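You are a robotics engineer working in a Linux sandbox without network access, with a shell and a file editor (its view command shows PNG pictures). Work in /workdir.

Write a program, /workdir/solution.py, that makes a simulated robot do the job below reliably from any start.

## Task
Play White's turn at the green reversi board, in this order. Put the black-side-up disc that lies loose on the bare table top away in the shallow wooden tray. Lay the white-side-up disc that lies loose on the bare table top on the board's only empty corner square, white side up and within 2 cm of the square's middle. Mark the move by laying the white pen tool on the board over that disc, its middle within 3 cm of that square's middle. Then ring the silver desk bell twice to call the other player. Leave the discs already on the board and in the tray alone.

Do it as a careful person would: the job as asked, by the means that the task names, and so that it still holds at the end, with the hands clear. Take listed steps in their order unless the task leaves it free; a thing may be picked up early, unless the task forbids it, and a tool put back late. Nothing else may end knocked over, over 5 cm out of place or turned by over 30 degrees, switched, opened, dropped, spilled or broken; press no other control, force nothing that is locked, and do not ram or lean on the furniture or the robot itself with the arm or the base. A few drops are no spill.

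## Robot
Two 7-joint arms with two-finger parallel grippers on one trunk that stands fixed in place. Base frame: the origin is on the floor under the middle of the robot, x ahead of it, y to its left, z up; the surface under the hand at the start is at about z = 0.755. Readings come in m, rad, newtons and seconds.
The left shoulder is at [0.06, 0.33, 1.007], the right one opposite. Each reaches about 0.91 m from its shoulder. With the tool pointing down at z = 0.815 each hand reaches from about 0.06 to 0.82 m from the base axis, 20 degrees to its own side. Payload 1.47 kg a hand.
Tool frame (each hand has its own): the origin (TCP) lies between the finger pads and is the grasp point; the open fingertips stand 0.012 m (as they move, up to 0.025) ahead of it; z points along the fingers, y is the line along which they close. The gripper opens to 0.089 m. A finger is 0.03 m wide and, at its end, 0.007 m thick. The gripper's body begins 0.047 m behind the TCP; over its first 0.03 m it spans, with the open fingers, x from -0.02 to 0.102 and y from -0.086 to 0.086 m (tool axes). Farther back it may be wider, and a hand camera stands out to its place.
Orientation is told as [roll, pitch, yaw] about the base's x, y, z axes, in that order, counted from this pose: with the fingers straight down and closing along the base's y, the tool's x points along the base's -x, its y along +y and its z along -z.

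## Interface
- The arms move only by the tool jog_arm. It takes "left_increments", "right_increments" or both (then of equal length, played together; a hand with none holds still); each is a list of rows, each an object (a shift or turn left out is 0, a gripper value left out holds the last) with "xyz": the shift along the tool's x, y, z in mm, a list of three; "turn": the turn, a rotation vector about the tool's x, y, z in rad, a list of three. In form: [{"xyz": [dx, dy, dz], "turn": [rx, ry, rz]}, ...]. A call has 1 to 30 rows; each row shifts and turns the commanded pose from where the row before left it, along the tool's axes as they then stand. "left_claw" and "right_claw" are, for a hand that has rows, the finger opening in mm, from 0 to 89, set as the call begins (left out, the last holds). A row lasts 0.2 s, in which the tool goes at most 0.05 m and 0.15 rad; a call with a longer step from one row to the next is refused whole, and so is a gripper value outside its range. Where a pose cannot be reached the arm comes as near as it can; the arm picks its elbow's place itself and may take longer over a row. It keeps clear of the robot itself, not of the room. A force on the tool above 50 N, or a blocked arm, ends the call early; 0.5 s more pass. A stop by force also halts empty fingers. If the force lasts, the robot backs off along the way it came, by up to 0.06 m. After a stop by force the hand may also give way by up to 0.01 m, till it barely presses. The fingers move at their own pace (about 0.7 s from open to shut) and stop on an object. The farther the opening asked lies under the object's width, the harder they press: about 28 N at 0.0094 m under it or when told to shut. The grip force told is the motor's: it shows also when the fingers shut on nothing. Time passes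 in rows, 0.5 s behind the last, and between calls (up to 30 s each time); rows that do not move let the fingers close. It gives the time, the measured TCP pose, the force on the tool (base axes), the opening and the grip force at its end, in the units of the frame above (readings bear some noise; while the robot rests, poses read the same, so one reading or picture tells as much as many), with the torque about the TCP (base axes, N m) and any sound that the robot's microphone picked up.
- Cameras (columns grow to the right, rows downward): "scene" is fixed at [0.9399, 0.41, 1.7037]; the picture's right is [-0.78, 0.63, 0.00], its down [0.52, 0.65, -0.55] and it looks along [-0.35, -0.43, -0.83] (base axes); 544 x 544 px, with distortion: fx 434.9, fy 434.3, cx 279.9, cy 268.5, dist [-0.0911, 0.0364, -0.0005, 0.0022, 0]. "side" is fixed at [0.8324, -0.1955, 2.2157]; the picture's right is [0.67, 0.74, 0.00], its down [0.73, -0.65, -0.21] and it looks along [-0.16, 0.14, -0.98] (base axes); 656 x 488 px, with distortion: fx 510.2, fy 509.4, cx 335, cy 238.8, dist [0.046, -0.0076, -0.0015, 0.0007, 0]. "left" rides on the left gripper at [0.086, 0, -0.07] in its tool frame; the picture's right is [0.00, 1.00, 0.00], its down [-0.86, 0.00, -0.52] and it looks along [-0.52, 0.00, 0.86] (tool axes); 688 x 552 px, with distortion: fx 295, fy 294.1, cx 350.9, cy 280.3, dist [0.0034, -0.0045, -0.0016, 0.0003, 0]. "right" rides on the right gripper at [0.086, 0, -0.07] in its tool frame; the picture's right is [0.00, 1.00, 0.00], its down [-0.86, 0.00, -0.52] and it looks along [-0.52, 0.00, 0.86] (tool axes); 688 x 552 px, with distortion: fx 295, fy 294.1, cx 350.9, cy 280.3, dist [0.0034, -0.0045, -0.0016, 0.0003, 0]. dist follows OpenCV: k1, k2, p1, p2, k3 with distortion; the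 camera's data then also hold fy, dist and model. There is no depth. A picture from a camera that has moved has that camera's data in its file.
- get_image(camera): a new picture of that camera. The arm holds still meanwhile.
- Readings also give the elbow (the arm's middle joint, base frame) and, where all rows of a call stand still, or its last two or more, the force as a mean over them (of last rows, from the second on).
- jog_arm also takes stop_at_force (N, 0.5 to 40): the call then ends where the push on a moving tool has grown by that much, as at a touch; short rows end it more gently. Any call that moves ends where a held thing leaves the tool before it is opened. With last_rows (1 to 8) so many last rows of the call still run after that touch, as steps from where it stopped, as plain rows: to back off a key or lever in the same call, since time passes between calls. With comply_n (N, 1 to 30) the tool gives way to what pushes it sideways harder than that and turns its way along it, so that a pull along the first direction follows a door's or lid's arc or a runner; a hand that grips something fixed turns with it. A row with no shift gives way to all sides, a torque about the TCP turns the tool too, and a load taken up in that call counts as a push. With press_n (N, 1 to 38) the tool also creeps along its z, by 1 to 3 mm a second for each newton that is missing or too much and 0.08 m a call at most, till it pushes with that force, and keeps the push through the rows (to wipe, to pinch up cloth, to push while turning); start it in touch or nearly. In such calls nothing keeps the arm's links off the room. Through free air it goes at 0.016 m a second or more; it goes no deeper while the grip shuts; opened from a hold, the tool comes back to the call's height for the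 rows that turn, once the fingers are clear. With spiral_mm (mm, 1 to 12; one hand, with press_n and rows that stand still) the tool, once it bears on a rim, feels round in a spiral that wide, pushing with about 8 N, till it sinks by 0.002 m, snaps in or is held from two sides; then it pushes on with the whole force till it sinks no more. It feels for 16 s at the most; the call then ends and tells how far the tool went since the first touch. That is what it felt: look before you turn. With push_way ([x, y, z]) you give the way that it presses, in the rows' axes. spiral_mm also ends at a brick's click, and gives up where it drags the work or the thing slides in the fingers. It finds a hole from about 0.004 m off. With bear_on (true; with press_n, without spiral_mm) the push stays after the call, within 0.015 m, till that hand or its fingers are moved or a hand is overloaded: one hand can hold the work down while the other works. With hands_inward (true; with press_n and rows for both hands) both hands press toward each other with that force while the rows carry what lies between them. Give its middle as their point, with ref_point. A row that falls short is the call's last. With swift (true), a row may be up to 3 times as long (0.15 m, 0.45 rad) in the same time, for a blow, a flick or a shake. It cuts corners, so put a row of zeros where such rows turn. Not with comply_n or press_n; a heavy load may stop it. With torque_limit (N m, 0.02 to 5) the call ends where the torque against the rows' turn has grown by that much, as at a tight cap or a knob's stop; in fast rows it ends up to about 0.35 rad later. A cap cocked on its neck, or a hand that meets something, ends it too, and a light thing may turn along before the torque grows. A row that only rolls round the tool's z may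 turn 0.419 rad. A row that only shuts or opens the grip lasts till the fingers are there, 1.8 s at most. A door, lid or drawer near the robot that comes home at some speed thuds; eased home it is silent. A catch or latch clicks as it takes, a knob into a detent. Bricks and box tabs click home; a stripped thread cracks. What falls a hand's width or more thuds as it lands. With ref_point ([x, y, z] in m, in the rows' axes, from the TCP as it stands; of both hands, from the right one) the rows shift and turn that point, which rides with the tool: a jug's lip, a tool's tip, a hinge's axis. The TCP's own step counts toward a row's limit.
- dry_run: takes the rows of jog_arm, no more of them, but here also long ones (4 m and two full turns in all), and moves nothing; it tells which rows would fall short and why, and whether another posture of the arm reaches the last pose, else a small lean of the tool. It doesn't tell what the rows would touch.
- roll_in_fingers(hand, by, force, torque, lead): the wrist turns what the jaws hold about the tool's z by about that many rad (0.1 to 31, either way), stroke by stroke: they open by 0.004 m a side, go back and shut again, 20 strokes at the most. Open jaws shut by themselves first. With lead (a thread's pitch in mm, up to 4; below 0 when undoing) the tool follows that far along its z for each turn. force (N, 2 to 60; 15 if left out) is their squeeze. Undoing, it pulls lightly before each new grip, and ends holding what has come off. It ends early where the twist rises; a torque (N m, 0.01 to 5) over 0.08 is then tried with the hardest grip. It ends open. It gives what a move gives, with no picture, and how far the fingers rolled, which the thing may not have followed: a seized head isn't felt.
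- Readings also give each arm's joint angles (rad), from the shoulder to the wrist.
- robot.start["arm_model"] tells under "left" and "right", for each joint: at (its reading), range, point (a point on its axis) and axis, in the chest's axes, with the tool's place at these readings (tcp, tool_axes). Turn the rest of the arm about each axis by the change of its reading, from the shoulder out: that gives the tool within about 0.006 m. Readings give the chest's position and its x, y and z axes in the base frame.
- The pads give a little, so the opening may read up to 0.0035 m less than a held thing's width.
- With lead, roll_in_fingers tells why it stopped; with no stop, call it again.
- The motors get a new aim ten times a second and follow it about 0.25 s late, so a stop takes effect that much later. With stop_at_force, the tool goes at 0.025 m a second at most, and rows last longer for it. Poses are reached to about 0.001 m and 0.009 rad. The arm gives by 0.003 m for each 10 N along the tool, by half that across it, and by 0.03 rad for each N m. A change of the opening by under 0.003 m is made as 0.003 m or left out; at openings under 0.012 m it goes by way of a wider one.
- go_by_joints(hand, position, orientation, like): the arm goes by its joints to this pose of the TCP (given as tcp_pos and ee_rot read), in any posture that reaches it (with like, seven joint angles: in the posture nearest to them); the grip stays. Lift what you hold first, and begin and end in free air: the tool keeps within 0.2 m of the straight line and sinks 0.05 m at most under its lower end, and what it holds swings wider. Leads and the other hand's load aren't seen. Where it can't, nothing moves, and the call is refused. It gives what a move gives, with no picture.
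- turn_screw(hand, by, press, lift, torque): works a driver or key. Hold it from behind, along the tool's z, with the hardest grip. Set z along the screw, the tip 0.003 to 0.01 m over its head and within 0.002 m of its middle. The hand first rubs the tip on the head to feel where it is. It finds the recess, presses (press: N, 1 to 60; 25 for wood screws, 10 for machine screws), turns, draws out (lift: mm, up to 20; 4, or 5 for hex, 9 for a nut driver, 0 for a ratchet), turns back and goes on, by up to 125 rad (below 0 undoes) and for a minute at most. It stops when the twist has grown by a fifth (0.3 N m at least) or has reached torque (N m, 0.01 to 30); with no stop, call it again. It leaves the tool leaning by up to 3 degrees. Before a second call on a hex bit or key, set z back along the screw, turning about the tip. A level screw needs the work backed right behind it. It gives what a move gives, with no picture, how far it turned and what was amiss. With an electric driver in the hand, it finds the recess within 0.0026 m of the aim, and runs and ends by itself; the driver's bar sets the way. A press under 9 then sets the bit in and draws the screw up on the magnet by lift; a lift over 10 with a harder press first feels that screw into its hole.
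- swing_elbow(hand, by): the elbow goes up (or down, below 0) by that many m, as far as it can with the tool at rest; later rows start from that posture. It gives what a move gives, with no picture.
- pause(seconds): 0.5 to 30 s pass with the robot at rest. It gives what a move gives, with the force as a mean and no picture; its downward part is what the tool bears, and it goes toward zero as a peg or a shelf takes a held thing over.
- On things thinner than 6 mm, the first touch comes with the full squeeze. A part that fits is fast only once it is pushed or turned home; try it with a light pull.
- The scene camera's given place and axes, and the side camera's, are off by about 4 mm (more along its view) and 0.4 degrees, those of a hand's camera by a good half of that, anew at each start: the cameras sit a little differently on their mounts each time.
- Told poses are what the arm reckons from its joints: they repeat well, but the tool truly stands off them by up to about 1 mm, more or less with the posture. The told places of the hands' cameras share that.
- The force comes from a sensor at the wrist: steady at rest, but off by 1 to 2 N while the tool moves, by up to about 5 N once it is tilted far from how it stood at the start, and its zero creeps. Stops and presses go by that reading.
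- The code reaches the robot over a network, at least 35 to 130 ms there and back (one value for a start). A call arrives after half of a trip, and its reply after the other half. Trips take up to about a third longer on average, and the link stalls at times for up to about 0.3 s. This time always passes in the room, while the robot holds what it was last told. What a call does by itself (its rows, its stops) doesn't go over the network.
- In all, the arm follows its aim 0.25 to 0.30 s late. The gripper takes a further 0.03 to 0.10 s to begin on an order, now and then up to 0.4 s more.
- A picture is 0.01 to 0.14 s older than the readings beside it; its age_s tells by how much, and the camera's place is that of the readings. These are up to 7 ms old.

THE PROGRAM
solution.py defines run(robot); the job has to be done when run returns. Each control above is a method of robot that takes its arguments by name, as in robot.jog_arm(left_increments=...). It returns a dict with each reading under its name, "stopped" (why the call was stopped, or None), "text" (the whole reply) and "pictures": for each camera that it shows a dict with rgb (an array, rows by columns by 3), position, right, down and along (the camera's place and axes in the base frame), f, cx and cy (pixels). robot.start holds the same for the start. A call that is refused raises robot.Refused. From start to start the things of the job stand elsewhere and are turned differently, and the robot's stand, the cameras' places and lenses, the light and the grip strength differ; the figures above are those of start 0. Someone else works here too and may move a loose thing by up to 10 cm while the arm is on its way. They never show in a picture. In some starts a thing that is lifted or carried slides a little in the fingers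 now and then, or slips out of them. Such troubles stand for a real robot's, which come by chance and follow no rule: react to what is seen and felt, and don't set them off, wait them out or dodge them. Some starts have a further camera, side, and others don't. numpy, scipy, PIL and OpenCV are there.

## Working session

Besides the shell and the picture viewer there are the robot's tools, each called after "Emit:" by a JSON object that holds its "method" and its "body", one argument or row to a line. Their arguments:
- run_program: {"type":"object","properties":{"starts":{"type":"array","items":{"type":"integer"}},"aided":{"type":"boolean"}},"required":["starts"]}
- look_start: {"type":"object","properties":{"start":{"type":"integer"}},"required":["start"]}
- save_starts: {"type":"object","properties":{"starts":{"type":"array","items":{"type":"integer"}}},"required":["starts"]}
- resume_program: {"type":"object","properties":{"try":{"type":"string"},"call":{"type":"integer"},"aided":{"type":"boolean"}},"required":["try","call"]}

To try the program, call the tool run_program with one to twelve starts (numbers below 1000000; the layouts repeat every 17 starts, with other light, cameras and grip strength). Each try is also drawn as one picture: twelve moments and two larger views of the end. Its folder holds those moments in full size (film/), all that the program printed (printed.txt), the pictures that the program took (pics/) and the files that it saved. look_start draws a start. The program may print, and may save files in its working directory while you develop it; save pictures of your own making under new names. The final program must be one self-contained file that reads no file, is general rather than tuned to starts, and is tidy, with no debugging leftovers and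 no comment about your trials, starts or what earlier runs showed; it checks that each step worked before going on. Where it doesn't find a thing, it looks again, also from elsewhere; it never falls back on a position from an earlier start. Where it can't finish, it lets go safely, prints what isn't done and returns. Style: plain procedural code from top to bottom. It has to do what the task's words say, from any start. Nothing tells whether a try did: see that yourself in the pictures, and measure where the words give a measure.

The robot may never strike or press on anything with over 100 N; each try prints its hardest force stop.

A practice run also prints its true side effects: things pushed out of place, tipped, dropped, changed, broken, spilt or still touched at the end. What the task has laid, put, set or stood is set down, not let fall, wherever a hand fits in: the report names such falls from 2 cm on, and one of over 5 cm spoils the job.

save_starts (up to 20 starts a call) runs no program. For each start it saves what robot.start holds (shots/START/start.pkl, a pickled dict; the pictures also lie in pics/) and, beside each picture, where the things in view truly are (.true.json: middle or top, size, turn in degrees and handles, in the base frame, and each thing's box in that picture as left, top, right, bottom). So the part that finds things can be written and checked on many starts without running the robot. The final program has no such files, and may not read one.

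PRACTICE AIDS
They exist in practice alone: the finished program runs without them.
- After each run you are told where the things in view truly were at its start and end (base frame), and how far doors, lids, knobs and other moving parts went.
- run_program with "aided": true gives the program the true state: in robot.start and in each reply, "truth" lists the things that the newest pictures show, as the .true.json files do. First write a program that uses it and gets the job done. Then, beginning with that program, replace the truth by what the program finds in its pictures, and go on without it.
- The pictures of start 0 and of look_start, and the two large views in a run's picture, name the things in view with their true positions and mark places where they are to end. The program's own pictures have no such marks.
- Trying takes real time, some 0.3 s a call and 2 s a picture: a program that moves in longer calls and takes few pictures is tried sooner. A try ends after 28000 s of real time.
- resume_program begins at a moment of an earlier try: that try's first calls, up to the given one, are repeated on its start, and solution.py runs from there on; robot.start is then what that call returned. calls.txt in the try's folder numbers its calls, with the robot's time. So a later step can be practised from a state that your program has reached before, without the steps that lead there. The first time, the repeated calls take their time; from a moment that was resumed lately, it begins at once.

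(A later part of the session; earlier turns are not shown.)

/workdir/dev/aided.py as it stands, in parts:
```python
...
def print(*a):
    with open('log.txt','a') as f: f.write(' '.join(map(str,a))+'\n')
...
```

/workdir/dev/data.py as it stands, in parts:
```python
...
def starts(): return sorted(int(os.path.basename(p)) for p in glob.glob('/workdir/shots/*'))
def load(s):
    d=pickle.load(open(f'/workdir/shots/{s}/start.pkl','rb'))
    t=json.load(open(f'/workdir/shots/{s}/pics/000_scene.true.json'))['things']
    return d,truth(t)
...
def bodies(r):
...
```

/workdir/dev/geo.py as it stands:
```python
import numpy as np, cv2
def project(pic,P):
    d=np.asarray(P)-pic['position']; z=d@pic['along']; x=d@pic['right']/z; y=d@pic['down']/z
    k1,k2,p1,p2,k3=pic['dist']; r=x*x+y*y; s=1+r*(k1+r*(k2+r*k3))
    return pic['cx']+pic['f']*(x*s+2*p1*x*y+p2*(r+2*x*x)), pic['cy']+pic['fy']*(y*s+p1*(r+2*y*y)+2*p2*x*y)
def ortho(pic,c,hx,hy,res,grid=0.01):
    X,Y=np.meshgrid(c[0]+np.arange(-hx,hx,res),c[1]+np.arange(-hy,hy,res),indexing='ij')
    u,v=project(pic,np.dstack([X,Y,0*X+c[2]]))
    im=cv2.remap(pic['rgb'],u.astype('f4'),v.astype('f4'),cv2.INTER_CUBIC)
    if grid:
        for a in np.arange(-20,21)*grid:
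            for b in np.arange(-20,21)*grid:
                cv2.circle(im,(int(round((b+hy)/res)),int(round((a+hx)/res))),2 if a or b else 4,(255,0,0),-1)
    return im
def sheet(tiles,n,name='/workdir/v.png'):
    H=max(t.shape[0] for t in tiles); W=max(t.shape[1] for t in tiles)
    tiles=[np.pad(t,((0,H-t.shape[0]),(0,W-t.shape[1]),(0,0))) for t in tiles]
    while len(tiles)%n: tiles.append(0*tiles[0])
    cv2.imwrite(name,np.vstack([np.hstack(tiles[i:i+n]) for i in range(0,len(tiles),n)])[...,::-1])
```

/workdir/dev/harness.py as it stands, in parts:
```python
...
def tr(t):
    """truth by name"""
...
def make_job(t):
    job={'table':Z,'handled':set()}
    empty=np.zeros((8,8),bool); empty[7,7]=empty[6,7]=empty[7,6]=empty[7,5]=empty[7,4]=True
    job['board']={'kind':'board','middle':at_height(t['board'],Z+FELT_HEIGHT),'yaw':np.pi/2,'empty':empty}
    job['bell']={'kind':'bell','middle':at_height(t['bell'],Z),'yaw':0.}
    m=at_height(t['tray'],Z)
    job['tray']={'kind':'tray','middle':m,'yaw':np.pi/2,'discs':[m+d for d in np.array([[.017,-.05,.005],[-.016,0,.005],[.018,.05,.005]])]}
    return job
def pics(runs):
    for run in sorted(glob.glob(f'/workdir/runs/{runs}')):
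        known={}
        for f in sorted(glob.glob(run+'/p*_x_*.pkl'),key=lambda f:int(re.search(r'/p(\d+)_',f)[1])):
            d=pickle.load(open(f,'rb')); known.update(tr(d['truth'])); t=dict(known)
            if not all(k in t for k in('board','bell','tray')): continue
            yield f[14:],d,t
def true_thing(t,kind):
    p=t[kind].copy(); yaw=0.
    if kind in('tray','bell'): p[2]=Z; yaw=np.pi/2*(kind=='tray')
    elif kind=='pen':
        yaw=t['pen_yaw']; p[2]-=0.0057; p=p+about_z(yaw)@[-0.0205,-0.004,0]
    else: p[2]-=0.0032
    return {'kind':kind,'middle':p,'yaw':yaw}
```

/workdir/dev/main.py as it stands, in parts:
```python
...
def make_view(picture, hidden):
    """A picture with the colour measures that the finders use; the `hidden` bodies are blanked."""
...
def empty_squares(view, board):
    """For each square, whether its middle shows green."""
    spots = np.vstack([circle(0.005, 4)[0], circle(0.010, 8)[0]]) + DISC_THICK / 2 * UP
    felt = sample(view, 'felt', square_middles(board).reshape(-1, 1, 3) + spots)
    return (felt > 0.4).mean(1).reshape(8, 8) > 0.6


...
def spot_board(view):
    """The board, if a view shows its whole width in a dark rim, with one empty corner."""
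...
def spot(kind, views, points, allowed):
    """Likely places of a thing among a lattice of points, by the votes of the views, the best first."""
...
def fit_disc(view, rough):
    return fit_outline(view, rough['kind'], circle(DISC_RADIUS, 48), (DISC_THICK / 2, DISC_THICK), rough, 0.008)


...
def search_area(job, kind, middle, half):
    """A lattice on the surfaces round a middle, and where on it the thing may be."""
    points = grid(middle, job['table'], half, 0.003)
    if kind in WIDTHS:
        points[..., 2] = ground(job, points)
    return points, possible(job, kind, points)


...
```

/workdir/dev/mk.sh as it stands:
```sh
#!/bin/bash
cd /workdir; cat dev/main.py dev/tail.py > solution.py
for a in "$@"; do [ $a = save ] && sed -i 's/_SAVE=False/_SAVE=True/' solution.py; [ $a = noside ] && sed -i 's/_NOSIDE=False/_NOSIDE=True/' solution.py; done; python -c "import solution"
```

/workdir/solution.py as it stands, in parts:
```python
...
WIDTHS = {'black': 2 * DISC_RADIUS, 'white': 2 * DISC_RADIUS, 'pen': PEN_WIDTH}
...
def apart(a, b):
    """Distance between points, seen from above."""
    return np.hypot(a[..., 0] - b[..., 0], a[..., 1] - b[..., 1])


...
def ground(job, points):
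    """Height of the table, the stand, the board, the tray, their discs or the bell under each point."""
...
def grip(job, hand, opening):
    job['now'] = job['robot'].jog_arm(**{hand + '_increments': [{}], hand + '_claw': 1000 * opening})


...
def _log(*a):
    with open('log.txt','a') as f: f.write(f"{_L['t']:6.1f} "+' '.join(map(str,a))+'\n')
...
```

```bash
cd /workdir/dev && cat > t_board2.py <<'E'
from harness import *
import data
R=[]
for s in data.starts():
    d,_=data.load(s); t=tr(_['raw']); B=bodies(d)
    for k in('scene','side','right'):
        v=make_view(d['pictures'][k],B); b=spot_board(v)
        if b is not None: R.append((s,k,empty_squares(v,b)))
ref=np.mean([r[2] for r in R],0)>0.5; print(ref.astype(int))
print('false empties',[(s,k,int((e&~ref).sum())) for s,k,e in R if (e&~ref).any()])
print('missed',[(s,k,int((~e&ref).sum())) for s,k,e in R if (~e&ref).any() and k=='scene'])
E
python t_board2.py 2>&1 | tail -10; ./mk.sh save noside
```

```text
[[0 1 0 0 0 0 0 0]
 [0 0 0 0 0 0 0 0]
 [0 0 0 0 0 0 0 0]
 [1 1 0 0 0 0 0 0]
 [1 1 0 0 0 0 0 0]
 [0 0 0 0 0 0 0 0]
 [1 0 0 0 0 1 0 1]
 [0 1 0 1 1 1 1 1]]
false empties []
missed [(65, 'scene', 1), (66, 'scene', 1), (75, 'scene', 1)]
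```

```bash
cd /workdir && for f in $(grep -l "left the tool" runs/*/log.txt); do echo $f; grep -B4 -A9 "left the tool" $f | grep -E "jog|TRUTH|carry" | cut -c1-135; done
```

```text
runs/007_start7/log.txt
  41.8 carry right [0.6029, -0.1064, 0.8205] w=0.0 g=19.8 F=[-0.4, -0.4, -0.4] q7=-2.227 ['stopped in row 6 (right hand): the held thin
runs/007_start8/log.txt
  19.2 carry left [0.4663, 0.063, 0.7789] w=0.0 g=22.2 F=[-0.1, 0.0, 0.0] q7=-1.094 ['stopped in row 13 (left hand): the held thing lef
runs/012_start103/log.txt
 133.1    jog right 1 [0.3298, -0.0009, 0.7507] [0.0, 0.004, -1.574] w 0.0289 g 0.0 q7 -0.482  
 134.3    jog right 1 [0.3297, -0.0009, 0.7507] [0.0, 0.004, -1.574] w 0.0125 g 22.8 q7 -0.48  
 135.2    jog right 1 [0.3294, -0.0005, 0.7629] [0.002, -0.004, -1.574] w 0.0125 g 22.5 q7 -0.497  
 137.2    jog right 15 [0.4336, -0.0138, 0.7834] [0.002, -0.003, -1.567] w 0.0 g 18.9 q7 -0.698  stopped in row 7 (right hand): the hel
 137.2 carry . right pen [0.6034, -0.0356, 0.7768] 4.7163 -> False
 138.8    jog right 5 [0.4333, -0.014, 0.945] [0.003, -0.002, -1.567] w 0.0 g 19.2 q7 -0.833  
 139.8    jog right 1 [0.4335, -0.0395, 0.9448] [-0.003, -0.002, -1.568] w 0.0885 g 0.1 q7 -0.899  
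 139.8       TRUTH pen [0.396, -0.023, 0.73] yaw -90.0 tilt 0
 140.9    jog right 2 [0.393, -0.0278, 0.9437] [-0.003, -0.004, -1.568] w 0.0885 g 0.1 q7 -0.853  
runs/012_start108/log.txt
  45.0    jog left 1 [0.3757, 0.1272, 0.7498] [0.0, 0.0, 3.141] w 0.05 g 0.1 q7 0.23  
  46.2    jog left 1 [0.3757, 0.1273, 0.7499] [0.0, 0.0, 3.141] w 0.0344 g 27.8 q7 0.23  
  47.0    jog left 1 [0.3757, 0.1271, 0.7621] [0.0, 0.0, 3.141] w 0.0344 g 27.9 q7 0.297  
  48.2    jog left 14 [0.4186, 0.1322, 0.7772] [0.0, -0.002, 3.14] w 0.0 g 22.1 q7 0.213  stopped in row 4 (left hand): the held thing 
  48.2 carry . left black [0.6166, 0.1539, 0.0] 3.1403 -> False
  49.8    jog left 5 [0.4179, 0.1325, 0.9442] [0.002, 0.002, 3.141] w 0.0 g 22.3 q7 0.721  
  51.2    jog left 1 [0.3929, 0.1322, 0.9452] [0.0, 0.002, -3.14] w 0.0888 g 0.0 q7 0.799  
  51.2       TRUTH black [0.377, 0.127, 0.728] yaw 129.0 tilt 0
  52.3    jog left 2 [0.3514, 0.1302, 0.9448] [0.0, 0.004, -3.14] w 0.0888 g 0.1 q7 0.918  
runs/013_start107/log.txt
 153.0    jog right 1 [0.3686, -0.0003, 0.75] [0.0, 0.004, -1.574] w 0.0283 g 0.1 q7 -0.394  
 154.0    jog right 1 [0.3688, -0.0005, 0.75] [0.002, 0.002, -1.574] w 0.0125 g 28.4 q7 -0.394  
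 154.8    jog right 1 [0.3692, -0.0007, 0.7624] [0.0, 0.004, -1.574] w 0.0125 g 27.6 q7 -0.422  
 158.4    jog right 16 [0.6172, -0.0307, 0.8253] [-0.001, 0.002, -1.567] w 0.0 g 20.4 q7 -0.843  stopped in row 15 (right hand): the he
 158.4 carry . right pen [0.6536, -0.0367, 0.7764] 4.7111 -> False
 159.7    jog right 3 [0.6169, -0.0309, 0.9448] [0.002, 0.004, -1.569] w 0.0 g 19.7 q7 -0.892  
 161.1    jog right 1 [0.6171, -0.057, 0.9449] [0.002, 0.003, -1.567] w 0.0889 g 0.1 q7 -0.932  
 161.1       TRUTH pen [0.581, -0.04, 0.762] yaw -92.0 tilt 0
 162.2    jog right 1 [0.5784, -0.0465, 0.9446] [0.002, 0.003, -1.567] w 0.0889 g 0.1 q7 -0.892  
```

```bash
cd /workdir/dev && cat > drop.py <<'E'

# ======== forced drops (practice only)
_D={'black':0,'white':0,'pen':0}; _rng=[None]; _follow=follow; _carry=carry; _cur=[None]
def carry(job,hand,kind,position,yaw):
    _cur[0]=kind if _D[kind]<_NDROP[kind] else None
    r=_carry(job,hand,kind,position,yaw); _cur[0]=None; return r
def follow(job,hand,waypoints,*a,**k):
    kind=_cur[0]
    if kind is None: return _follow(job,hand,waypoints,*a,**k)
    _cur[0]=None
    if _rng[0] is None: _rng[0]=np.random.default_rng(int(job['table']*1e9)%100000)
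    P=np.array(waypoints); t=np.linspace(0,len(P)-1,400); F=np.column_stack([np.interp(t,np.arange(len(P)),P[:,i]) for i in range(6)])
    g=ground(job,F[:,:3]); e=np.flatnonzero(np.diff(g)>0.012)
    if not len(e): return _follow(job,hand,waypoints,*a,**k)
    _D[kind]+=1; s=apart(F,F[0]); off=_rng[0].uniform(-0.018,0.012); at=s[e[0]]+off
    n=int(t[np.argmin(abs(s-at))]); mid=F[np.argmin(abs(s-at))]
    _follow(job,hand,[*P[:n+1],mid])
    _log('DROP',kind,'off',round(off,4),'height',round(mid[2]-0.025-job['table'],3))
    grip(job,hand,WIDTHS[kind]+0.004); _follow(job,hand,[mid]); _follow(job,hand,[mid+[0,0,0.03,0,0,0]]); grip(job,hand,0.0)
    return False
_NDROP={'black':1,'white':2,'pen':1}
E
./mk.sh save && cat drop.py >> ../solution.py && cd .. && python -c "import solution"
```

```text
(no output)
```

Emit:
{"method": "run_program", "body": {
  "starts": [119,120,121,122,123,124,125,126],
  "aided": true
}}

```text
start 119: the program ran to its end; ended at 317 s after 240 calls; force stops 0; side effects: spare tipped; picture: runs/015_start119/film.png
truly, at the start (base frame, m): reversi disc middle [0.369, 0.165, 0.728], turned 121.0 degrees; disc tray top [0.545, 0.2, 0.729], turned -90.0 degrees; reversi disc middle [0.416, 0.051, 0.728], turned 37.0 degrees; board square a eight top [0.603, -0.053, 0.778], turned -90.0 degrees; pen tool middle [0.353, -0.011, 0.73], turned -90.0 degrees; reversi board middle [0.75, -0.2, 0.769], turned -90.0 degrees; bell plunger middle [0.74, 0.17, 0.783], slid to -0.0 (shut 0.0, open 0.005); reversi disc middle [0.602, -0.139, 0.781], turned 78.0 degrees; reversi disc middle [0.601, -0.178, 0.781], turned -171.0 degrees; reversi disc middle [0.645, -0.093, 0.781], turned 179.0 degrees; reversi disc middle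 [0.643, -0.137, 0.781], turned -70.0 degrees; reversi disc middle [0.563, 0.25, 0.733], turned -90.0 degrees; reversi disc middle [0.604, -0.221, 0.781], turned -60.0 degrees; reversi disc middle [0.529, 0.2, 0.733], turned -40.0 degrees; reversi disc middle [0.644, -0.18, 0.781], turned 41.0 degrees; disc tray middle [0.545, 0.2, 0.733], turned -90.0 degrees
truly, at the end (base frame, m): reversi disc middle [0.567, 0.2, 0.733], turned 152.0 degrees; disc tray top [0.546, 0.2, 0.729], turned -90.0 degrees; reversi disc middle [0.462, 0.018, 0.728], turned 142.0 degrees; board square a eight top [0.603, -0.053, 0.778], turned -90.0 degrees; pen tool middle [0.353, -0.011, 0.73], turned -90.0 degrees; reversi board middle [0.75, -0.2, 0.769], turned -90.0 degrees; bell plunger middle [0.74, 0.17, 0.783], slid to -0.0 (shut 0.0, open 0.005); hand gel cap middle [0.508, -0.58, 0.805], turned -70.0 degrees; hand gel bottle middle [0.508, -0.58, 0.764], turned -70.0 degrees; tablet middle [0.608, -0.607, 0.801], turned -118.0 degrees; tablet stand middle [0.608, -0.607, 0.775], turned -118.0 degrees; reversi disc middle [0.605, -0.349, 0.781], turned 88.0 degrees; black clock key middle [0.352, -0.846, 0.779], slid to -0.0 (shut 0.0, open 0.004); reversi disc middle [0.603, -0.304, 0.781], turned 51.0 degrees; reversi disc middle [0.646, -0.35, 0.781], turned -77.0 degrees; reversi disc middle [0.601, -0.263, 0.781], turned -23.0 degrees
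truly, parts that move: bell plunger slides from 0 (shut) to 5 (open) mm: -0 at the start, -0 to -0 on the way, -0 at the end; zero key slides from 0 (shut) to 2 (open) mm: -0 at the start, -0 to -0 on the way, -0 at the end; count key slides from 0 (shut) to 3 (open) mm: -0 at the start, -0 to -0 on the way, -0 at the end; tablet volume plus key slides from 0 (shut) to 1 (open) mm: -0 at the start, -0 to -0 on the way, -0 at the end; tablet volume minus key slides from 0 (shut) to 1 (open) mm: -0 at the start, -0 to -0 on the way, -0 at the end; black clock key slides from 0 (shut) to 4 (open) mm: -0 at the start, -0 to -0 on the way, -0 at the end; clock pause key slides from 0 (shut) to 2 (open) mm: -0 at the start, -0 to -0 on the way, -0 at the end; clock power switch slides from 0 (shut) to 18 (open) mm: 0 at the start, 0 to 0 on the way, 0 at the end
Stopped: the white disc was not found. Not done: lay the white disc on the empty corner; lay the pen tool over the white disc; ring the bell twice.

start 120: the program ran to its end; ended at 122 s after 113 calls; force stops 0; side effects: none; picture: runs/015_start120/film.png
truly, at the start (base frame, m): reversi disc middle [0.371, 0.164, 0.728], turned 162.0 degrees; disc tray top [0.545, 0.2, 0.729], turned -90.0 degrees; reversi disc middle [0.395, 0.056, 0.728], turned 80.0 degrees; board square a eight top [0.603, -0.053, 0.778], turned -90.0 degrees; pen tool middle [0.333, -0.013, 0.73], turned -90.0 degrees; reversi board middle [0.75, -0.2, 0.769], turned -90.0 degrees; bell plunger middle [0.74, 0.17, 0.783], slid to -0.0 (shut 0.0, open 0.005); reversi disc middle [0.602, -0.139, 0.781], turned 78.0 degrees; reversi disc middle [0.601, -0.178, 0.781], turned -171.0 degrees; reversi disc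 middle [0.604, -0.22, 0.781], turned -60.0 degrees; reversi disc middle [0.529, 0.2, 0.733], turned -40.0 degrees; reversi disc middle [0.563, 0.25, 0.733], turned -90.0 degrees; reversi disc middle [0.643, -0.136, 0.781], turned -70.0 degrees; reversi disc middle [0.601, -0.263, 0.781], turned -23.0 degrees; disc tray middle [0.545, 0.2, 0.733], turned -90.0 degrees; reversi disc middle [0.644, -0.18, 0.781], turned 41.0 degrees
truly, at the end (base frame, m): reversi disc middle [0.5, 0.192, 0.746], turned 163.0 degrees; disc tray top [0.546, 0.2, 0.729], turned -90.0 degrees; reversi disc middle [0.395, 0.056, 0.728], turned 80.0 degrees; board square a eight top [0.603, -0.053, 0.778], turned -90.0 degrees; pen tool middle [0.333, -0.013, 0.73], turned -90.0 degrees; reversi board middle [0.75, -0.2, 0.769], turned -90.0 degrees; bell plunger middle [0.74, 0.17, 0.783], slid to -0.0 (shut 0.0, open 0.005); hand gel cap middle [0.508, -0.58, 0.805], turned -70.0 degrees; hand gel bottle middle [0.508, -0.58, 0.764], turned -70.0 degrees; tablet middle [0.608, -0.606, 0.801], turned -118.0 degrees; tablet volume plus key middle [0.623, -0.669, 0.839], slid to -0.0 (shut 0.0, open 0.001); tablet power key middle [0.611, -0.692, 0.839], slid to -0.0 (shut 0.0, open 0.001); tablet volume minus key middle [0.632, -0.652, 0.839], slid to -0.0 (shut 0.0, open 0.001); tablet stand middle [0.609, -0.607, 0.775], turned -118.0 degrees; reversi disc middle [0.605, -0.349, 0.781], turned 88.0 degrees; black clock key middle [0.352, -0.846, 0.779], slid to -0.0 (shut 0.0, open 0.004)
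truly, parts that move: bell plunger slides from 0 (shut) to 5 (open) mm: -0 at the start, -0 to -0 on the way, -0 at the end; black clock key slides from 0 (shut) to 4 (open) mm: -0 at the start, -0 to -0 on the way, -0 at the end; zero key slides from 0 (shut) to 2 (open) mm: -0 at the start, -0 to -0 on the way, -0 at the end; count key slides from 0 (shut) to 3 (open) mm: -0 at the start, -0 to -0 on the way, -0 at the end; tablet volume plus key slides from 0 (shut) to 1 (open) mm: -0 at the start, -0 to -0 on the way, -0 at the end; tablet power key slides from 0 (shut) to 1 (open) mm: -0 at the start, -0 to -0 on the way, -0 at the end; tablet volume minus key slides from 0 (shut) to 1 (open) mm: -0 at the start, -0 to -0 on the way, -0 at the end
Stopped: the black disc did not get to its place. Not done: put the black disc in the tray; lay the white disc on the empty corner; lay the pen tool over the white disc; ring the bell twice.

start 121: the program ran to its end; ended at 650 s after 416 calls; force stops 0; side effects: none; picture: runs/015_start121/film.png
truly, at the start (base frame, m): reversi disc middle [0.349, 0.104, 0.728], turned -145.0 degrees; disc tray top [0.545, 0.2, 0.729], turned -90.0 degrees; reversi disc middle [0.39, 0.05, 0.728], turned -90.0 degrees; board square a eight top [0.603, -0.053, 0.778], turned -90.0 degrees; pen tool middle [0.315, -0.026, 0.73], turned -90.0 degrees; reversi board middle [0.75, -0.2, 0.769], turned -90.0 degrees; bell plunger middle [0.74, 0.17, 0.783], slid to -0.0 (shut 0.0, open 0.005); reversi disc middle [0.602, -0.139, 0.781], turned 78.0 degrees; reversi disc middle [0.601, -0.178, 0.781], turned -171.0 degrees; reversi disc middle [0.645, -0.093, 0.781], turned 179.0 degrees; reversi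 disc middle [0.604, -0.22, 0.781], turned -60.0 degrees; reversi disc middle [0.643, -0.136, 0.781], turned -70.0 degrees; reversi disc middle [0.644, -0.18, 0.781], turned 41.0 degrees; reversi disc middle [0.601, -0.263, 0.781], turned -23.0 degrees; reversi disc middle [0.645, -0.219, 0.781], turned 115.0 degrees; reversi disc middle [0.687, -0.136, 0.781], turned 142.0 degrees
truly, at the end (base frame, m): reversi disc middle [0.482, 0.163, 0.736], turned -139.0 degrees; disc tray top [0.545, 0.2, 0.729], turned -90.0 degrees; reversi disc middle [0.39, 0.05, 0.728], turned -90.0 degrees; board square a eight top [0.603, -0.053, 0.778], turned -90.0 degrees; pen tool middle [0.315, -0.026, 0.73], turned -90.0 degrees; reversi board middle [0.75, -0.2, 0.769], turned -90.0 degrees; bell plunger middle [0.74, 0.17, 0.783], slid to -0.0 (shut 0.0, open 0.005); hand gel cap middle [0.508, -0.58, 0.805], turned -70.0 degrees; hand gel bottle middle [0.508, -0.58, 0.764], turned -70.0 degrees; tablet middle [0.608, -0.606, 0.801], turned -118.0 degrees; tablet volume plus key middle [0.623, -0.669, 0.839], slid to -0.0 (shut 0.0, open 0.001); tablet volume minus key middle [0.632, -0.652, 0.839], slid to -0.0 (shut 0.0, open 0.001); tablet power key middle [0.611, -0.692, 0.839], slid to -0.0 (shut 0.0, open 0.001); tablet stand middle [0.609, -0.607, 0.775], turned -118.0 degrees; reversi disc middle [0.605, -0.349, 0.781], turned 88.0 degrees; black clock key middle [0.352, -0.846, 0.779], slid to -0.0 (shut 0.0, open 0.004)
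truly, parts that move: bell plunger slides from 0 (shut) to 5 (open) mm: -0 at the start, -0 to -0 on the way, -0 at the end; black clock key slides from 0 (shut) to 4 (open) mm: -0 at the start, -0 to -0 on the way, -0 at the end; zero key slides from 0 (shut) to 2 (open) mm: -0 at the start, -0 to -0 on the way, -0 at the end; count key slides from 0 (shut) to 3 (open) mm: -0 at the start, -0 to -0 on the way, -0 at the end; tablet volume plus key slides from 0 (shut) to 1 (open) mm: -0 at the start, -0 to -0 on the way, -0 at the end; tablet volume minus key slides from 0 (shut) to 1 (open) mm: -0 at the start, -0 to -0 on the way, -0 at the end; tablet power key slides from 0 (shut) to 1 (open) mm: -0 at the start, -0 to -0 on the way, -0 at the end
Stopped: the black disc did not get to its place. Not done: put the black disc in the tray; lay the white disc on the empty corner; lay the pen tool over the white disc; ring the bell twice.

start 122: the program ran to its end; ended at 263 s after 174 calls; force stops 0; side effects: spare tipped; picture: runs/015_start122/film.png
truly, at the start (base frame, m): reversi disc middle [0.312, 0.094, 0.728], turned 158.0 degrees; disc tray top [0.545, 0.15, 0.729], turned -90.0 degrees; reversi disc middle [0.39, 0.0, 0.728], turned -90.0 degrees; board square a eight top [0.603, -0.103, 0.778], turned -90.0 degrees; pen tool middle [0.294, -0.071, 0.73], turned -90.0 degrees; reversi board middle [0.75, -0.25, 0.769], turned -90.0 degrees; bell plunger middle [0.74, 0.12, 0.783], slid to -0.0 (shut 0.0, open 0.005); reversi disc middle [0.602, -0.189, 0.781], turned 78.0 degrees; reversi disc middle [0.601, -0.228, 0.781], turned -171.0 degrees; reversi disc middle [0.604, -0.271, 0.781], turned -60.0 degrees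; reversi disc middle [0.645, -0.143, 0.781], turned 179.0 degrees; reversi disc middle [0.643, -0.187, 0.781], turned -70.0 degrees; reversi disc middle [0.644, -0.23, 0.781], turned 41.0 degrees; reversi disc middle [0.529, 0.15, 0.733], turned -40.0 degrees; reversi disc middle [0.601, -0.313, 0.781], turned -23.0 degrees; reversi disc middle [0.645, -0.269, 0.781], turned 115.0 degrees
truly, at the end (base frame, m): reversi disc middle [0.568, 0.151, 0.733], turned 157.0 degrees; disc tray top [0.545, 0.15, 0.729], turned -90.0 degrees; reversi disc middle [0.448, -0.041, 0.728], turned -90.0 degrees; board square a eight top [0.603, -0.103, 0.778], turned -90.0 degrees; pen tool middle [0.294, -0.071, 0.73], turned -90.0 degrees; reversi board middle [0.75, -0.25, 0.769], turned -90.0 degrees; bell plunger middle [0.74, 0.12, 0.783], slid to -0.0 (shut 0.0, open 0.005); hand gel cap middle [0.508, -0.63, 0.805], turned -70.0 degrees; hand gel bottle middle [0.508, -0.63, 0.764], turned -70.0 degrees; tablet middle [0.608, -0.657, 0.801], turned -118.0 degrees; reversi disc middle [0.605, -0.399, 0.781], turned 88.0 degrees; reversi disc middle [0.603, -0.354, 0.781], turned 51.0 degrees; tablet stand middle [0.608, -0.657, 0.775], turned -118.0 degrees; reversi disc middle [0.646, -0.4, 0.781], turned -77.0 degrees; reversi disc middle [0.601, -0.313, 0.781], turned -23.0 degrees; reversi disc middle [0.645, -0.357, 0.781], turned 14.0 degrees
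truly, parts that move: bell plunger slides from 0 (shut) to 5 (open) mm: -0 at the start, -0 to -0 on the way, -0 at the end; zero key slides from 0 (shut) to 2 (open) mm: -0 at the start, -0 to -0 on the way, -0 at the end; count key slides from 0 (shut) to 3 (open) mm: -0 at the start, -0 to -0 on the way, -0 at the end; black clock key slides from 0 (shut) to 4 (open) mm: -0 at the start, -0 to -0 on the way, -0 at the end; clock pause key slides from 0 (shut) to 2 (open) mm: -0 at the start, -0 to -0 on the way, -0 at the end; tablet volume plus key slides from 0 (shut) to 1 (open) mm: -0 at the start, -0 to -0 on the way, -0 at the end; tablet volume minus key slides from 0 (shut) to 1 (open) mm: -0 at the start, -0 to -0 on the way, -0 at the end; tablet power key slides from 0 (shut) to 1 (open) mm: -0 at the start, -0 to -0 on the way, -0 at the end
Stopped: the white disc was not found. Not done: lay the white disc on the empty corner; lay the pen tool over the white disc; ring the bell twice.

start 123: the program ran to its end; ended at 272 s after 170 calls; force stops 0; side effects: spare tipped; spare was dropped, not set down; picture: runs/015_start123/film.png
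truly, at the start (base frame, m): reversi disc middle [0.371, 0.109, 0.728], turned -50.0 degrees; disc tray top [0.595, 0.15, 0.729], turned -90.0 degrees; reversi disc middle [0.464, 0.026, 0.728], turned 43.0 degrees; board square a eight top [0.653, -0.103, 0.778], turned -90.0 degrees; pen tool middle [0.344, -0.071, 0.73], turned -90.0 degrees; reversi board middle [0.8, -0.25, 0.769], turned -90.0 degrees; bell plunger middle [0.79, 0.12, 0.783], slid to -0.0 (shut 0.0, open 0.005); reversi disc middle [0.652, -0.189, 0.781], turned 78.0 degrees; reversi disc middle [0.651, -0.228, 0.781], turned -171.0 degrees; reversi disc middle [0.654, -0.271, 0.781], turned -60.0 degrees; reversi disc middle [0.693, -0.187, 0.781], turned -70.0 degrees; reversi disc middle [0.694, -0.23, 0.781], turned 41.0 degrees; reversi disc middle [0.651, -0.313, 0.781], turned -23.0 degrees; reversi disc middle [0.695, -0.143, 0.781], turned 179.0 degrees; reversi disc middle [0.695, -0.269, 0.781], turned 115.0 degrees; reversi disc middle [0.653, -0.354, 0.781], turned 51.0 degrees
truly, at the end (base frame, m): reversi disc middle [0.617, 0.152, 0.733], turned -54.0 degrees; disc tray top [0.595, 0.15, 0.729], turned -90.0 degrees; reversi disc middle [0.493, -0.017, 0.728], turned 138.0 degrees; board square a eight top [0.653, -0.103, 0.778], turned -90.0 degrees; pen tool middle [0.344, -0.071, 0.73], turned -90.0 degrees; reversi board middle [0.8, -0.25, 0.769], turned -90.0 degrees; bell plunger middle [0.79, 0.12, 0.783], slid to -0.0 (shut 0.0, open 0.005); hand gel cap middle [0.558, -0.63, 0.805], turned -70.0 degrees; hand gel bottle middle [0.558, -0.63, 0.764], turned -70.0 degrees; tablet middle [0.658, -0.657, 0.801], turned -118.0 degrees; reversi disc middle [0.655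, -0.399, 0.781], turned 88.0 degrees; reversi disc middle [0.653, -0.354, 0.781], turned 51.0 degrees; tablet stand middle [0.658, -0.657, 0.775], turned -118.0 degrees; reversi disc middle [0.651, -0.313, 0.781], turned -23.0 degrees; reversi disc middle [0.696, -0.4, 0.781], turned -77.0 degrees; black clock key middle [0.402, -0.896, 0.779], slid to -0.0 (shut 0.0, open 0.004)
truly, parts that move: bell plunger slides from 0 (shut) to 5 (open) mm: -0 at the start, -0 to -0 on the way, -0 at the end; black clock key slides from 0 (shut) to 4 (open) mm: -0 at the start, -0 to -0 on the way, -0 at the end; zero key slides from 0 (shut) to 2 (open) mm: -0 at the start, -0 to -0 on the way, -0 at the end; count key slides from 0 (shut) to 3 (open) mm: -0 at the start, -0 to -0 on the way, -0 at the end; clock pause key slides from 0 (shut) to 2 (open) mm: -0 at the start, -0 to -0 on the way, -0 at the end; tablet volume plus key slides from 0 (shut) to 1 (open) mm: -0 at the start, -0 to -0 on the way, -0 at the end; tablet volume minus key slides from 0 (shut) to 1 (open) mm: -0 at the start, -0 to -0 on the way, -0 at the end
Stopped: the white disc was not found. Not done: lay the white disc on the empty corner; lay the pen tool over the white disc; ring the bell twice.

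start 124: the program ran to its end; ended at 292 s after 186 calls; force stops 0; side effects: spare tipped; picture: runs/015_start124/film.png
truly, at the start (base frame, m): reversi disc middle [0.448, 0.172, 0.728], turned -108.0 degrees; disc tray top [0.595, 0.2, 0.729], turned -90.0 degrees; reversi disc middle [0.443, 0.027, 0.728], turned -19.0 degrees; board square a eight top [0.653, -0.053, 0.778], turned -90.0 degrees; pen tool middle [0.372, -0.011, 0.73], turned -90.0 degrees; reversi board middle [0.8, -0.2, 0.769], turned -90.0 degrees; bell plunger middle [0.79, 0.17, 0.783], slid to -0.0 (shut 0.0, open 0.005); reversi disc middle [0.652, -0.139, 0.781], turned 78.0 degrees; reversi disc middle [0.651, -0.178, 0.781], turned -171.0 degrees; reversi disc middle [0.654, -0.221, 0.781], turned -60.0 degrees; reversi disc middle [0.651, -0.263, 0.781], turned -23.0 degrees; reversi disc middle [0.693, -0.137, 0.781], turned -70.0 degrees; reversi disc middle [0.694, -0.18, 0.781], turned 41.0 degrees; reversi disc middle [0.695, -0.093, 0.781], turned 179.0 degrees; reversi disc middle [0.695, -0.219, 0.781], turned 115.0 degrees; reversi disc middle [0.653, -0.304, 0.781], turned 51.0 degrees
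truly, at the end (base frame, m): reversi disc middle [0.619, 0.199, 0.733], turned -112.0 degrees; disc tray top [0.595, 0.2, 0.729], turned -90.0 degrees; reversi disc middle [0.509, -0.005, 0.728], turned -147.0 degrees; board square a eight top [0.653, -0.053, 0.778], turned -90.0 degrees; pen tool middle [0.372, -0.011, 0.73], turned -90.0 degrees; reversi board middle [0.8, -0.2, 0.769], turned -90.0 degrees; bell plunger middle [0.79, 0.17, 0.783], slid to -0.0 (shut 0.0, open 0.005); hand gel cap middle [0.558, -0.58, 0.805], turned -70.0 degrees; hand gel bottle middle [0.558, -0.58, 0.764], turned -70.0 degrees; tablet middle [0.658, -0.607, 0.801], turned -118.0 degrees; tablet stand middle [0.658, -0.607, 0.775], turned -118.0 degrees; reversi disc middle [0.655, -0.349, 0.781], turned 88.0 degrees; reversi disc middle [0.653, -0.304, 0.781], turned 51.0 degrees; reversi disc middle [0.696, -0.35, 0.781], turned -77.0 degrees; reversi disc middle [0.651, -0.263, 0.781], turned -23.0 degrees; game clock middle [0.387, -0.904, 0.751], turned -90.0 degrees
truly, parts that move: bell plunger slides from 0 (shut) to 5 (open) mm: -0 at the start, -0 to -0 on the way, -0 at the end; black clock key slides from 0 (shut) to 4 (open) mm: -0 at the start, -0 to -0 on the way, -0 at the end; zero key slides from 0 (shut) to 2 (open) mm: -0 at the start, -0 to -0 on the way, -0 at the end; count key slides from 0 (shut) to 3 (open) mm: -0 at the start, -0 to -0 on the way, -0 at the end; tablet power key slides from 0 (shut) to 1 (open) mm: -0 at the start, -0 to -0 on the way, -0 at the end; tablet volume plus key slides from 0 (shut) to 1 (open) mm: -0 at the start, -0 to -0 on the way, -0 at the end; tablet volume minus key slides from 0 (shut) to 1 (open) mm: -0 at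 the start, -0 to -0 on the way, -0 at the end; clock pause key slides from 0 (shut) to 2 (open) mm: -0 at the start, -0 to -0 on the way, -0 at the end
Stopped: the white disc was not found. Not done: lay the white disc on the empty corner; lay the pen tool over the white disc; ring the bell twice.

start 125: the program ran to its end; ended at 288 s after 187 calls; force stops 0; side effects: spare tipped; picture: runs/015_start125/film.png
truly, at the start (base frame, m): reversi disc middle [0.377, 0.124, 0.728], turned 132.0 degrees; disc tray top [0.595, 0.15, 0.729], turned -90.0 degrees; reversi disc middle [0.44, 0.0, 0.728], turned -90.0 degrees; board square a eight top [0.653, -0.103, 0.778], turned -90.0 degrees; pen tool middle [0.323, -0.063, 0.73], turned -90.0 degrees; reversi board middle [0.8, -0.25, 0.769], turned -90.0 degrees; bell plunger middle [0.79, 0.12, 0.783], slid to -0.0 (shut 0.0, open 0.005); reversi disc middle [0.652, -0.189, 0.781], turned 78.0 degrees; reversi disc middle [0.651, -0.228, 0.781], turned -171.0 degrees; reversi disc middle [0.579, 0.15, 0.733], turned -40.0 degrees; reversi disc middle [0.654, -0.271, 0.781], turned -60.0 degrees; reversi disc middle [0.695, -0.143, 0.781], turned 179.0 degrees; reversi disc middle [0.693, -0.187, 0.781], turned -70.0 degrees; disc tray middle [0.595, 0.15, 0.733], turned -90.0 degrees; reversi disc middle [0.613, 0.2, 0.733], turned -90.0 degrees; reversi disc middle [0.694, -0.23, 0.781], turned 41.0 degrees
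truly, at the end (base frame, m): reversi disc middle [0.617, 0.151, 0.733], turned 139.0 degrees; disc tray top [0.595, 0.15, 0.729], turned -90.0 degrees; reversi disc middle [0.489, -0.085, 0.728], turned -88.0 degrees; board square a eight top [0.653, -0.103, 0.778], turned -90.0 degrees; pen tool middle [0.323, -0.063, 0.73], turned -90.0 degrees; reversi board middle [0.8, -0.25, 0.769], turned -90.0 degrees; bell plunger middle [0.79, 0.12, 0.783], slid to -0.0 (shut 0.0, open 0.005); hand gel cap middle [0.558, -0.63, 0.805], turned -70.0 degrees; hand gel bottle middle [0.558, -0.63, 0.764], turned -70.0 degrees; tablet middle [0.658, -0.657, 0.801], turned -118.0 degrees; reversi disc middle [0.655, -0.399, 0.781], turned 88.0 degrees; reversi disc middle [0.653, -0.354, 0.781], turned 51.0 degrees; tablet stand middle [0.658, -0.657, 0.775], turned -118.0 degrees; reversi disc middle [0.651, -0.313, 0.781], turned -23.0 degrees; reversi disc middle [0.696, -0.4, 0.781], turned -77.0 degrees; reversi disc middle [0.695, -0.357, 0.781], turned 14.0 degrees
truly, parts that move: bell plunger slides from 0 (shut) to 5 (open) mm: -0 at the start, -0 to -0 on the way, -0 at the end; zero key slides from 0 (shut) to 2 (open) mm: -0 at the start, -0 to -0 on the way, -0 at the end; count key slides from 0 (shut) to 3 (open) mm: -0 at the start, -0 to -0 on the way, -0 at the end; black clock key slides from 0 (shut) to 4 (open) mm: -0 at the start, -0 to -0 on the way, -0 at the end; tablet volume plus key slides from 0 (shut) to 1 (open) mm: -0 at the start, -0 to -0 on the way, -0 at the end; tablet power key slides from 0 (shut) to 1 (open) mm: -0 at the start, -0 to -0 on the way, -0 at the end; tablet volume minus key slides from 0 (shut) to 1 (open) mm: -0 at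 the start, -0 to -0 on the way, -0 at the end
Stopped: the white disc was not found. Not done: lay the white disc on the empty corner; lay the pen tool over the white disc; ring the bell twice.

start 126: the program ran to its end; ended at 359 s after 276 calls; force stops 0; side effects: pen tool tipped; picture: runs/015_start126/film.png
truly, at the start (base frame, m): reversi disc middle [0.39, 0.11, 0.728], turned -90.0 degrees; disc tray top [0.545, 0.15, 0.729], turned -90.0 degrees; reversi disc middle [0.425, 0.032, 0.728], turned -82.0 degrees; board square a eight top [0.603, -0.103, 0.778], turned -90.0 degrees; pen tool middle [0.353, -0.051, 0.73], turned -90.0 degrees; reversi board middle [0.75, -0.25, 0.769], turned -90.0 degrees; bell plunger middle [0.74, 0.12, 0.783], slid to -0.0 (shut 0.0, open 0.005); reversi disc middle [0.602, -0.189, 0.781], turned 78.0 degrees; reversi disc middle [0.601, -0.228, 0.781], turned -171.0 degrees; reversi disc middle [0.645, -0.143, 0.781], turned 179.0 degrees; reversi disc middle [0.643, -0.187, 0.781], turned -70.0 degrees; reversi disc middle [0.604, -0.271, 0.781], turned -60.0 degrees; reversi disc middle [0.644, -0.23, 0.781], turned 41.0 degrees; reversi disc middle [0.601, -0.313, 0.781], turned -23.0 degrees; reversi disc middle [0.645, -0.269, 0.781], turned 115.0 degrees; reversi disc middle [0.687, -0.186, 0.781], turned 142.0 degrees
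truly, at the end (base frame, m): reversi disc middle [0.571, 0.152, 0.733], turned -144.0 degrees; disc tray top [0.549, 0.149, 0.729], turned -89.0 degrees; reversi disc middle [0.609, -0.102, 0.781], turned -174.0 degrees; board square a eight top [0.603, -0.103, 0.778], turned -90.0 degrees; pen tool middle [0.598, -0.096, 0.79], turned -90.0 degrees; reversi board middle [0.75, -0.25, 0.769], turned -90.0 degrees; bell plunger middle [0.74, 0.12, 0.783], slid to -0.0 (shut 0.0, open 0.005); hand gel cap middle [0.508, -0.63, 0.805], turned -70.0 degrees; hand gel bottle middle [0.508, -0.63, 0.764], turned -70.0 degrees; tablet middle [0.608, -0.657, 0.801], turned -118.0 degrees; reversi disc middle [0.605, -0.399, 0.781], turned 88.0 degrees; reversi disc middle [0.603, -0.354, 0.781], turned 51.0 degrees; tablet volume minus key middle [0.632, -0.703, 0.839], slid to -0.0 (shut 0.0, open 0.001); tablet stand middle [0.608, -0.657, 0.775], turned -118.0 degrees; tablet volume plus key middle [0.623, -0.719, 0.839], slid to -0.0 (shut 0.0, open 0.001); tablet power key middle [0.61, -0.742, 0.839], slid to -0.0 (shut 0.0, open 0.001)
truly, parts that move: bell plunger slides from 0 (shut) to 5 (open) mm: -0 at the start, -0 to 5 on the way, -0 at the end; tablet volume minus key slides from 0 (shut) to 1 (open) mm: -0 at the start, -0 to -0 on the way, -0 at the end; tablet volume plus key slides from 0 (shut) to 1 (open) mm: -0 at the start, -0 to -0 on the way, -0 at the end; tablet power key slides from 0 (shut) to 1 (open) mm: -0 at the start, -0 to -0 on the way, -0 at the end; zero key slides from 0 (shut) to 2 (open) mm: -0 at the start, -0 to -0 on the way, -0 at the end; count key slides from 0 (shut) to 3 (open) mm: -0 at the start, -0 to -0 on the way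, -0 at the end
White's turn is played.
```

```bash
cd /workdir && for s in 119 120 121 122 123 124 125 126; do echo "== $s"; awk '$1>8' runs/015_start$s/log.txt | grep -E "DROP|TRUTH (black|white|pen)|pick_up" | sed -E 's/pick_up.*-> /pick /; s/ +/ /g; s/yaw [-0-9.]+ //; s/TRUTH //; s/^ ?[0-9.]+ //' | tr '\n' ';' | cut -c1-900; echo; done
```

```text
== 119
pick True;DROP black off 0.0011 height 0.034;black [0.5, 0.189, 0.746] tilt 0;pick False;pick False;pick False;pick False;pick False;pick False;pick True;black [0.567, 0.2, 0.733] tilt 0;pick True;DROP white off -0.0099 height 0.047;white [0.462, 0.018, 0.728] tilt 180;

== 120
black [0.32, 0.172, 0.728] tilt 0;pick False;pick True;DROP black off 0.0011 height 0.034;black [0.499, 0.192, 0.746] tilt 0;pick False;pick False;pick False;pick False;pick False;pick False;

== 121
pick False;pick True;DROP black off -0.0137 height 0.034;black [0.482, 0.163, 0.736] tilt 32;

== 122
pick True;DROP black off 0.0011 height 0.034;black [0.329, 0.099, 0.728] tilt 0;pick True;black [0.568, 0.151, 0.733] tilt 0;pick True;DROP white off -0.0099 height 0.047;white [0.448, -0.041, 0.728] tilt 180;

== 123
pick True;DROP black off 0.0011 height 0.034;black [0.528, 0.141, 0.728] tilt 0;pick True;black [0.617, 0.152, 0.733] tilt 0;pick True;DROP white off -0.0099 height 0.047;white [0.493, -0.017, 0.728] tilt 180;

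== 124
pick True;DROP black off 0.0011 height 0.034;black [0.529, 0.188, 0.728] tilt 0;pick True;black [0.619, 0.199, 0.733] tilt 0;pick True;DROP white off -0.0099 height 0.047;white [0.509, -0.005, 0.728] tilt 180;

== 125
black [0.377, 0.124, 0.728] tilt 0;white [0.44, 0.0, 0.728] tilt 0;pen [0.323, -0.063, 0.73] tilt 0;pick True;DROP black off -0.0137 height 0.034;black [0.53, 0.141, 0.728] tilt 0;pick True;black [0.617, 0.151, 0.733] tilt 0;white [0.414, -0.071, 0.728] tilt 0;pick False;pick True;DROP white off -0.0156 height 0.047;white [0.489, -0.085, 0.728] tilt 180;

== 126
pick False;pick True;DROP black off 0.0106 height 0.034;black [0.513, 0.136, 0.743] tilt 13;pick True;black [0.571, 0.152, 0.733] tilt 0;pick True;DROP white off 0.0049 height 0.047;white [0.489, -0.014, 0.759] tilt 0;pick True;DROP white off -0.0122 height 0.075;white [0.534, -0.055, 0.759] tilt 0;pick True;white [0.608, -0.102, 0.781] tilt 0;pick True;DROP pen off -0.0112 height 0.047;pen [0.454, -0.08, 0.73] tilt 180;pick True;pen [0.598, -0.096, 0.79] tilt 179;
```

```bash
cd /workdir && grep -A42 "DROP black" runs/015_start120/log.txt | grep -v " jog " | cut -c1-150 | sed -n 3,22p; grep -A60 "DROP black" runs/015_start121/log.txt | grep -E "observe|pic " | cut -c1-150 | head -12; cd dev; cat > t_odd.py <<'E'
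from harness import *
from geo import sheet,ortho
T=[]
for f,d,t in pics(sys.argv[1]):
    if d['cam'] not in('left','right') or not 0.98<d['pic']['position'][2]<1.04: continue
    tcp=np.array(d['reading'][d['cam']+'_tcp_pos']); th=true_thing(t,'black')
    if apart(th['middle'],tcp)>0.08 or not(t['black_t'] or t['black'][2]>0.734): continue
    v=make_view(d['pic'],bodies(d['reading'])); job=make_job(t); job['handled']={'black'}
    C=[c for c in spot('black',[v],*search_area(job,'black',th['middle'],0.2))[:4] if apart(c['middle'],th['middle'])<0.02]
    r=[(round(float(m['support']),2),((m['middle']-th['middle'])*1000).round().tolist()) for m in [fit_disc(v,c) for c in C]]
    if len(T)<12 and (f[:12],round(d['reading'][d['cam']+'_ee_rot'][2])) not in [x[0] for x in T]:
        print(f,t['black_t'],r); T.append(((f[:12],round(d['reading'][d['cam']+'_ee_rot'][2])),ortho(d['pic'],t['black'],.04,.04,.0004,0)))
sheet([x[1] for x in T],6)
E
python t_odd.py '015_*'
```

```text
  66.2    pic 21 left
  66.2       TRUTH black [0.499, 0.192, 0.746] yaw 163.0 tilt 0
  66.2 observe . . <black [0.4994, 0.193, 0.8136] yaw=0.000 s=0.00> -> <black [0.4948, 0.1928, 0.7248] yaw=-0.000 s=1.00>
  67.1    pic 22 left
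  67.1 observe . . <black [0.4948, 0.1928, 0.7248] yaw=-0.000 s=1.00> -> <black [0.4953, 0.1926, 0.7248] yaw=0.000 s=1.00>
  67.1 find . black left [0.4994, 0.193, 0.8136] -> <black [0.4953, 0.1926, 0.7248] yaw=0.000 s=1.00>
  67.1 observe . . <tray [0.5463, 0.2006, 0.7245] yaw=1.576 s=1.00> -> <tray [0.5454, 0.2007, 0.7248] yaw=1.574 s=0.92>
  67.1 is_in_tray . <black [0.4953, 0.1926, 0.7248] yaw=0.000 s=1.00> -> False
  67.1 plan_grasp . left <black [0.4953, 0.1926, 0.7248] yaw=0.000 s=1.00> [] -> [3.1446,0.0070]
  68.2    pic 23 left
  68.2 observe . . <black [0.4953, 0.1926, 0.7248] yaw=0.000 s=1.00> -> <black [0.4955, 0.1928, 0.7248] yaw=-0.000 s=1.00>
  69.9    pic 24 left
  69.9 still_there . left <black [0.4955, 0.1928, 0.7248] yaw=-0.000 s=1.00> -> False
  69.9 pick_up . left <black [0.4955, 0.1928, 0.7248] yaw=-0.000 s=1.00> 3.1446 0.0070 True -> False
  73.0    pic 25 left
  73.0 observe . . <black [0.4953, 0.1926, 0.7248] yaw=0.000 s=0.00> -> <black [0.4953, 0.1928, 0.7248] yaw=0.000 s=1.00>
  74.0    pic 26 left
  74.0 observe . . <black [0.4953, 0.1928, 0.7248] yaw=0.000 s=1.00> -> <black [0.4953, 0.1927, 0.7248] yaw=-0.000 s=1.00>
  74.0 find . black left [0.4953, 0.1926, 0.7248] -> <black [0.4953, 0.1927, 0.7248] yaw=-0.000 s=1.00>
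  74.0 observe . . <tray [0.5463, 0.2006, 0.7245] yaw=1.576 s=1.00> -> <tray [0.5453, 0.2008, 0.7248] yaw=1.572 s=0.92>
  72.6    pic 23 left
  72.6 observe . . <black [0.4865, 0.163, 0.813] yaw=0.000 s=0.00> -> None
  75.4    pic 24 scene
  75.4    pic 25 right
  75.4    pic 26 left
  75.4    pic 27 side
  79.9    pic 28 left
  79.9 observe . . <black [0.477, 0.165, 0.7243] yaw=0.000 s=0.00> -> None
  83.2    pic 29 left
  83.2 observe . . <black [0.816, 0.273, 0.7243] yaw=0.000 s=0.00> -> None
  85.8    pic 30 left
  85.8 observe . . <black [0.747, -0.108, 0.7778] yaw=0.000 s=0.00> -> None
015_start119/p15_x_left.pkl 0 [(1.0, [-6.0, 1.0, -18.0])]
015_start119/p37_x_left.pkl 0 [(0.94, [-5.0, -3.0, -18.0])]
015_start120/p21_x_left.pkl 0 [(1.0, [-6.0, 2.0, -18.0])]
015_start120/p22_x_left.pkl 0 [(1.0, [-5.0, 2.0, -18.0])]
015_start121/p23_x_left.pkl 32 [(0.52, [-6.0, 1.0, -8.0])]
015_start121/p34_x_left.pkl 32 [(0.6, [-6.0, -4.0, -8.0])]
015_start121/p46_x_left.pkl 32 [(0.73, [-2.0, -5.0, -8.0])]
015_start126/p22_x_left.pkl 13 [(0.69, [-0.0, 2.0, -10.0])]
015_start126/p27_x_left.pkl 13 [(0.73, [-1.0, 2.0, -10.0])]
015_start126/p35_x_left.pkl 13 [(1.0, [-3.0, -1.0, -10.0])]
```

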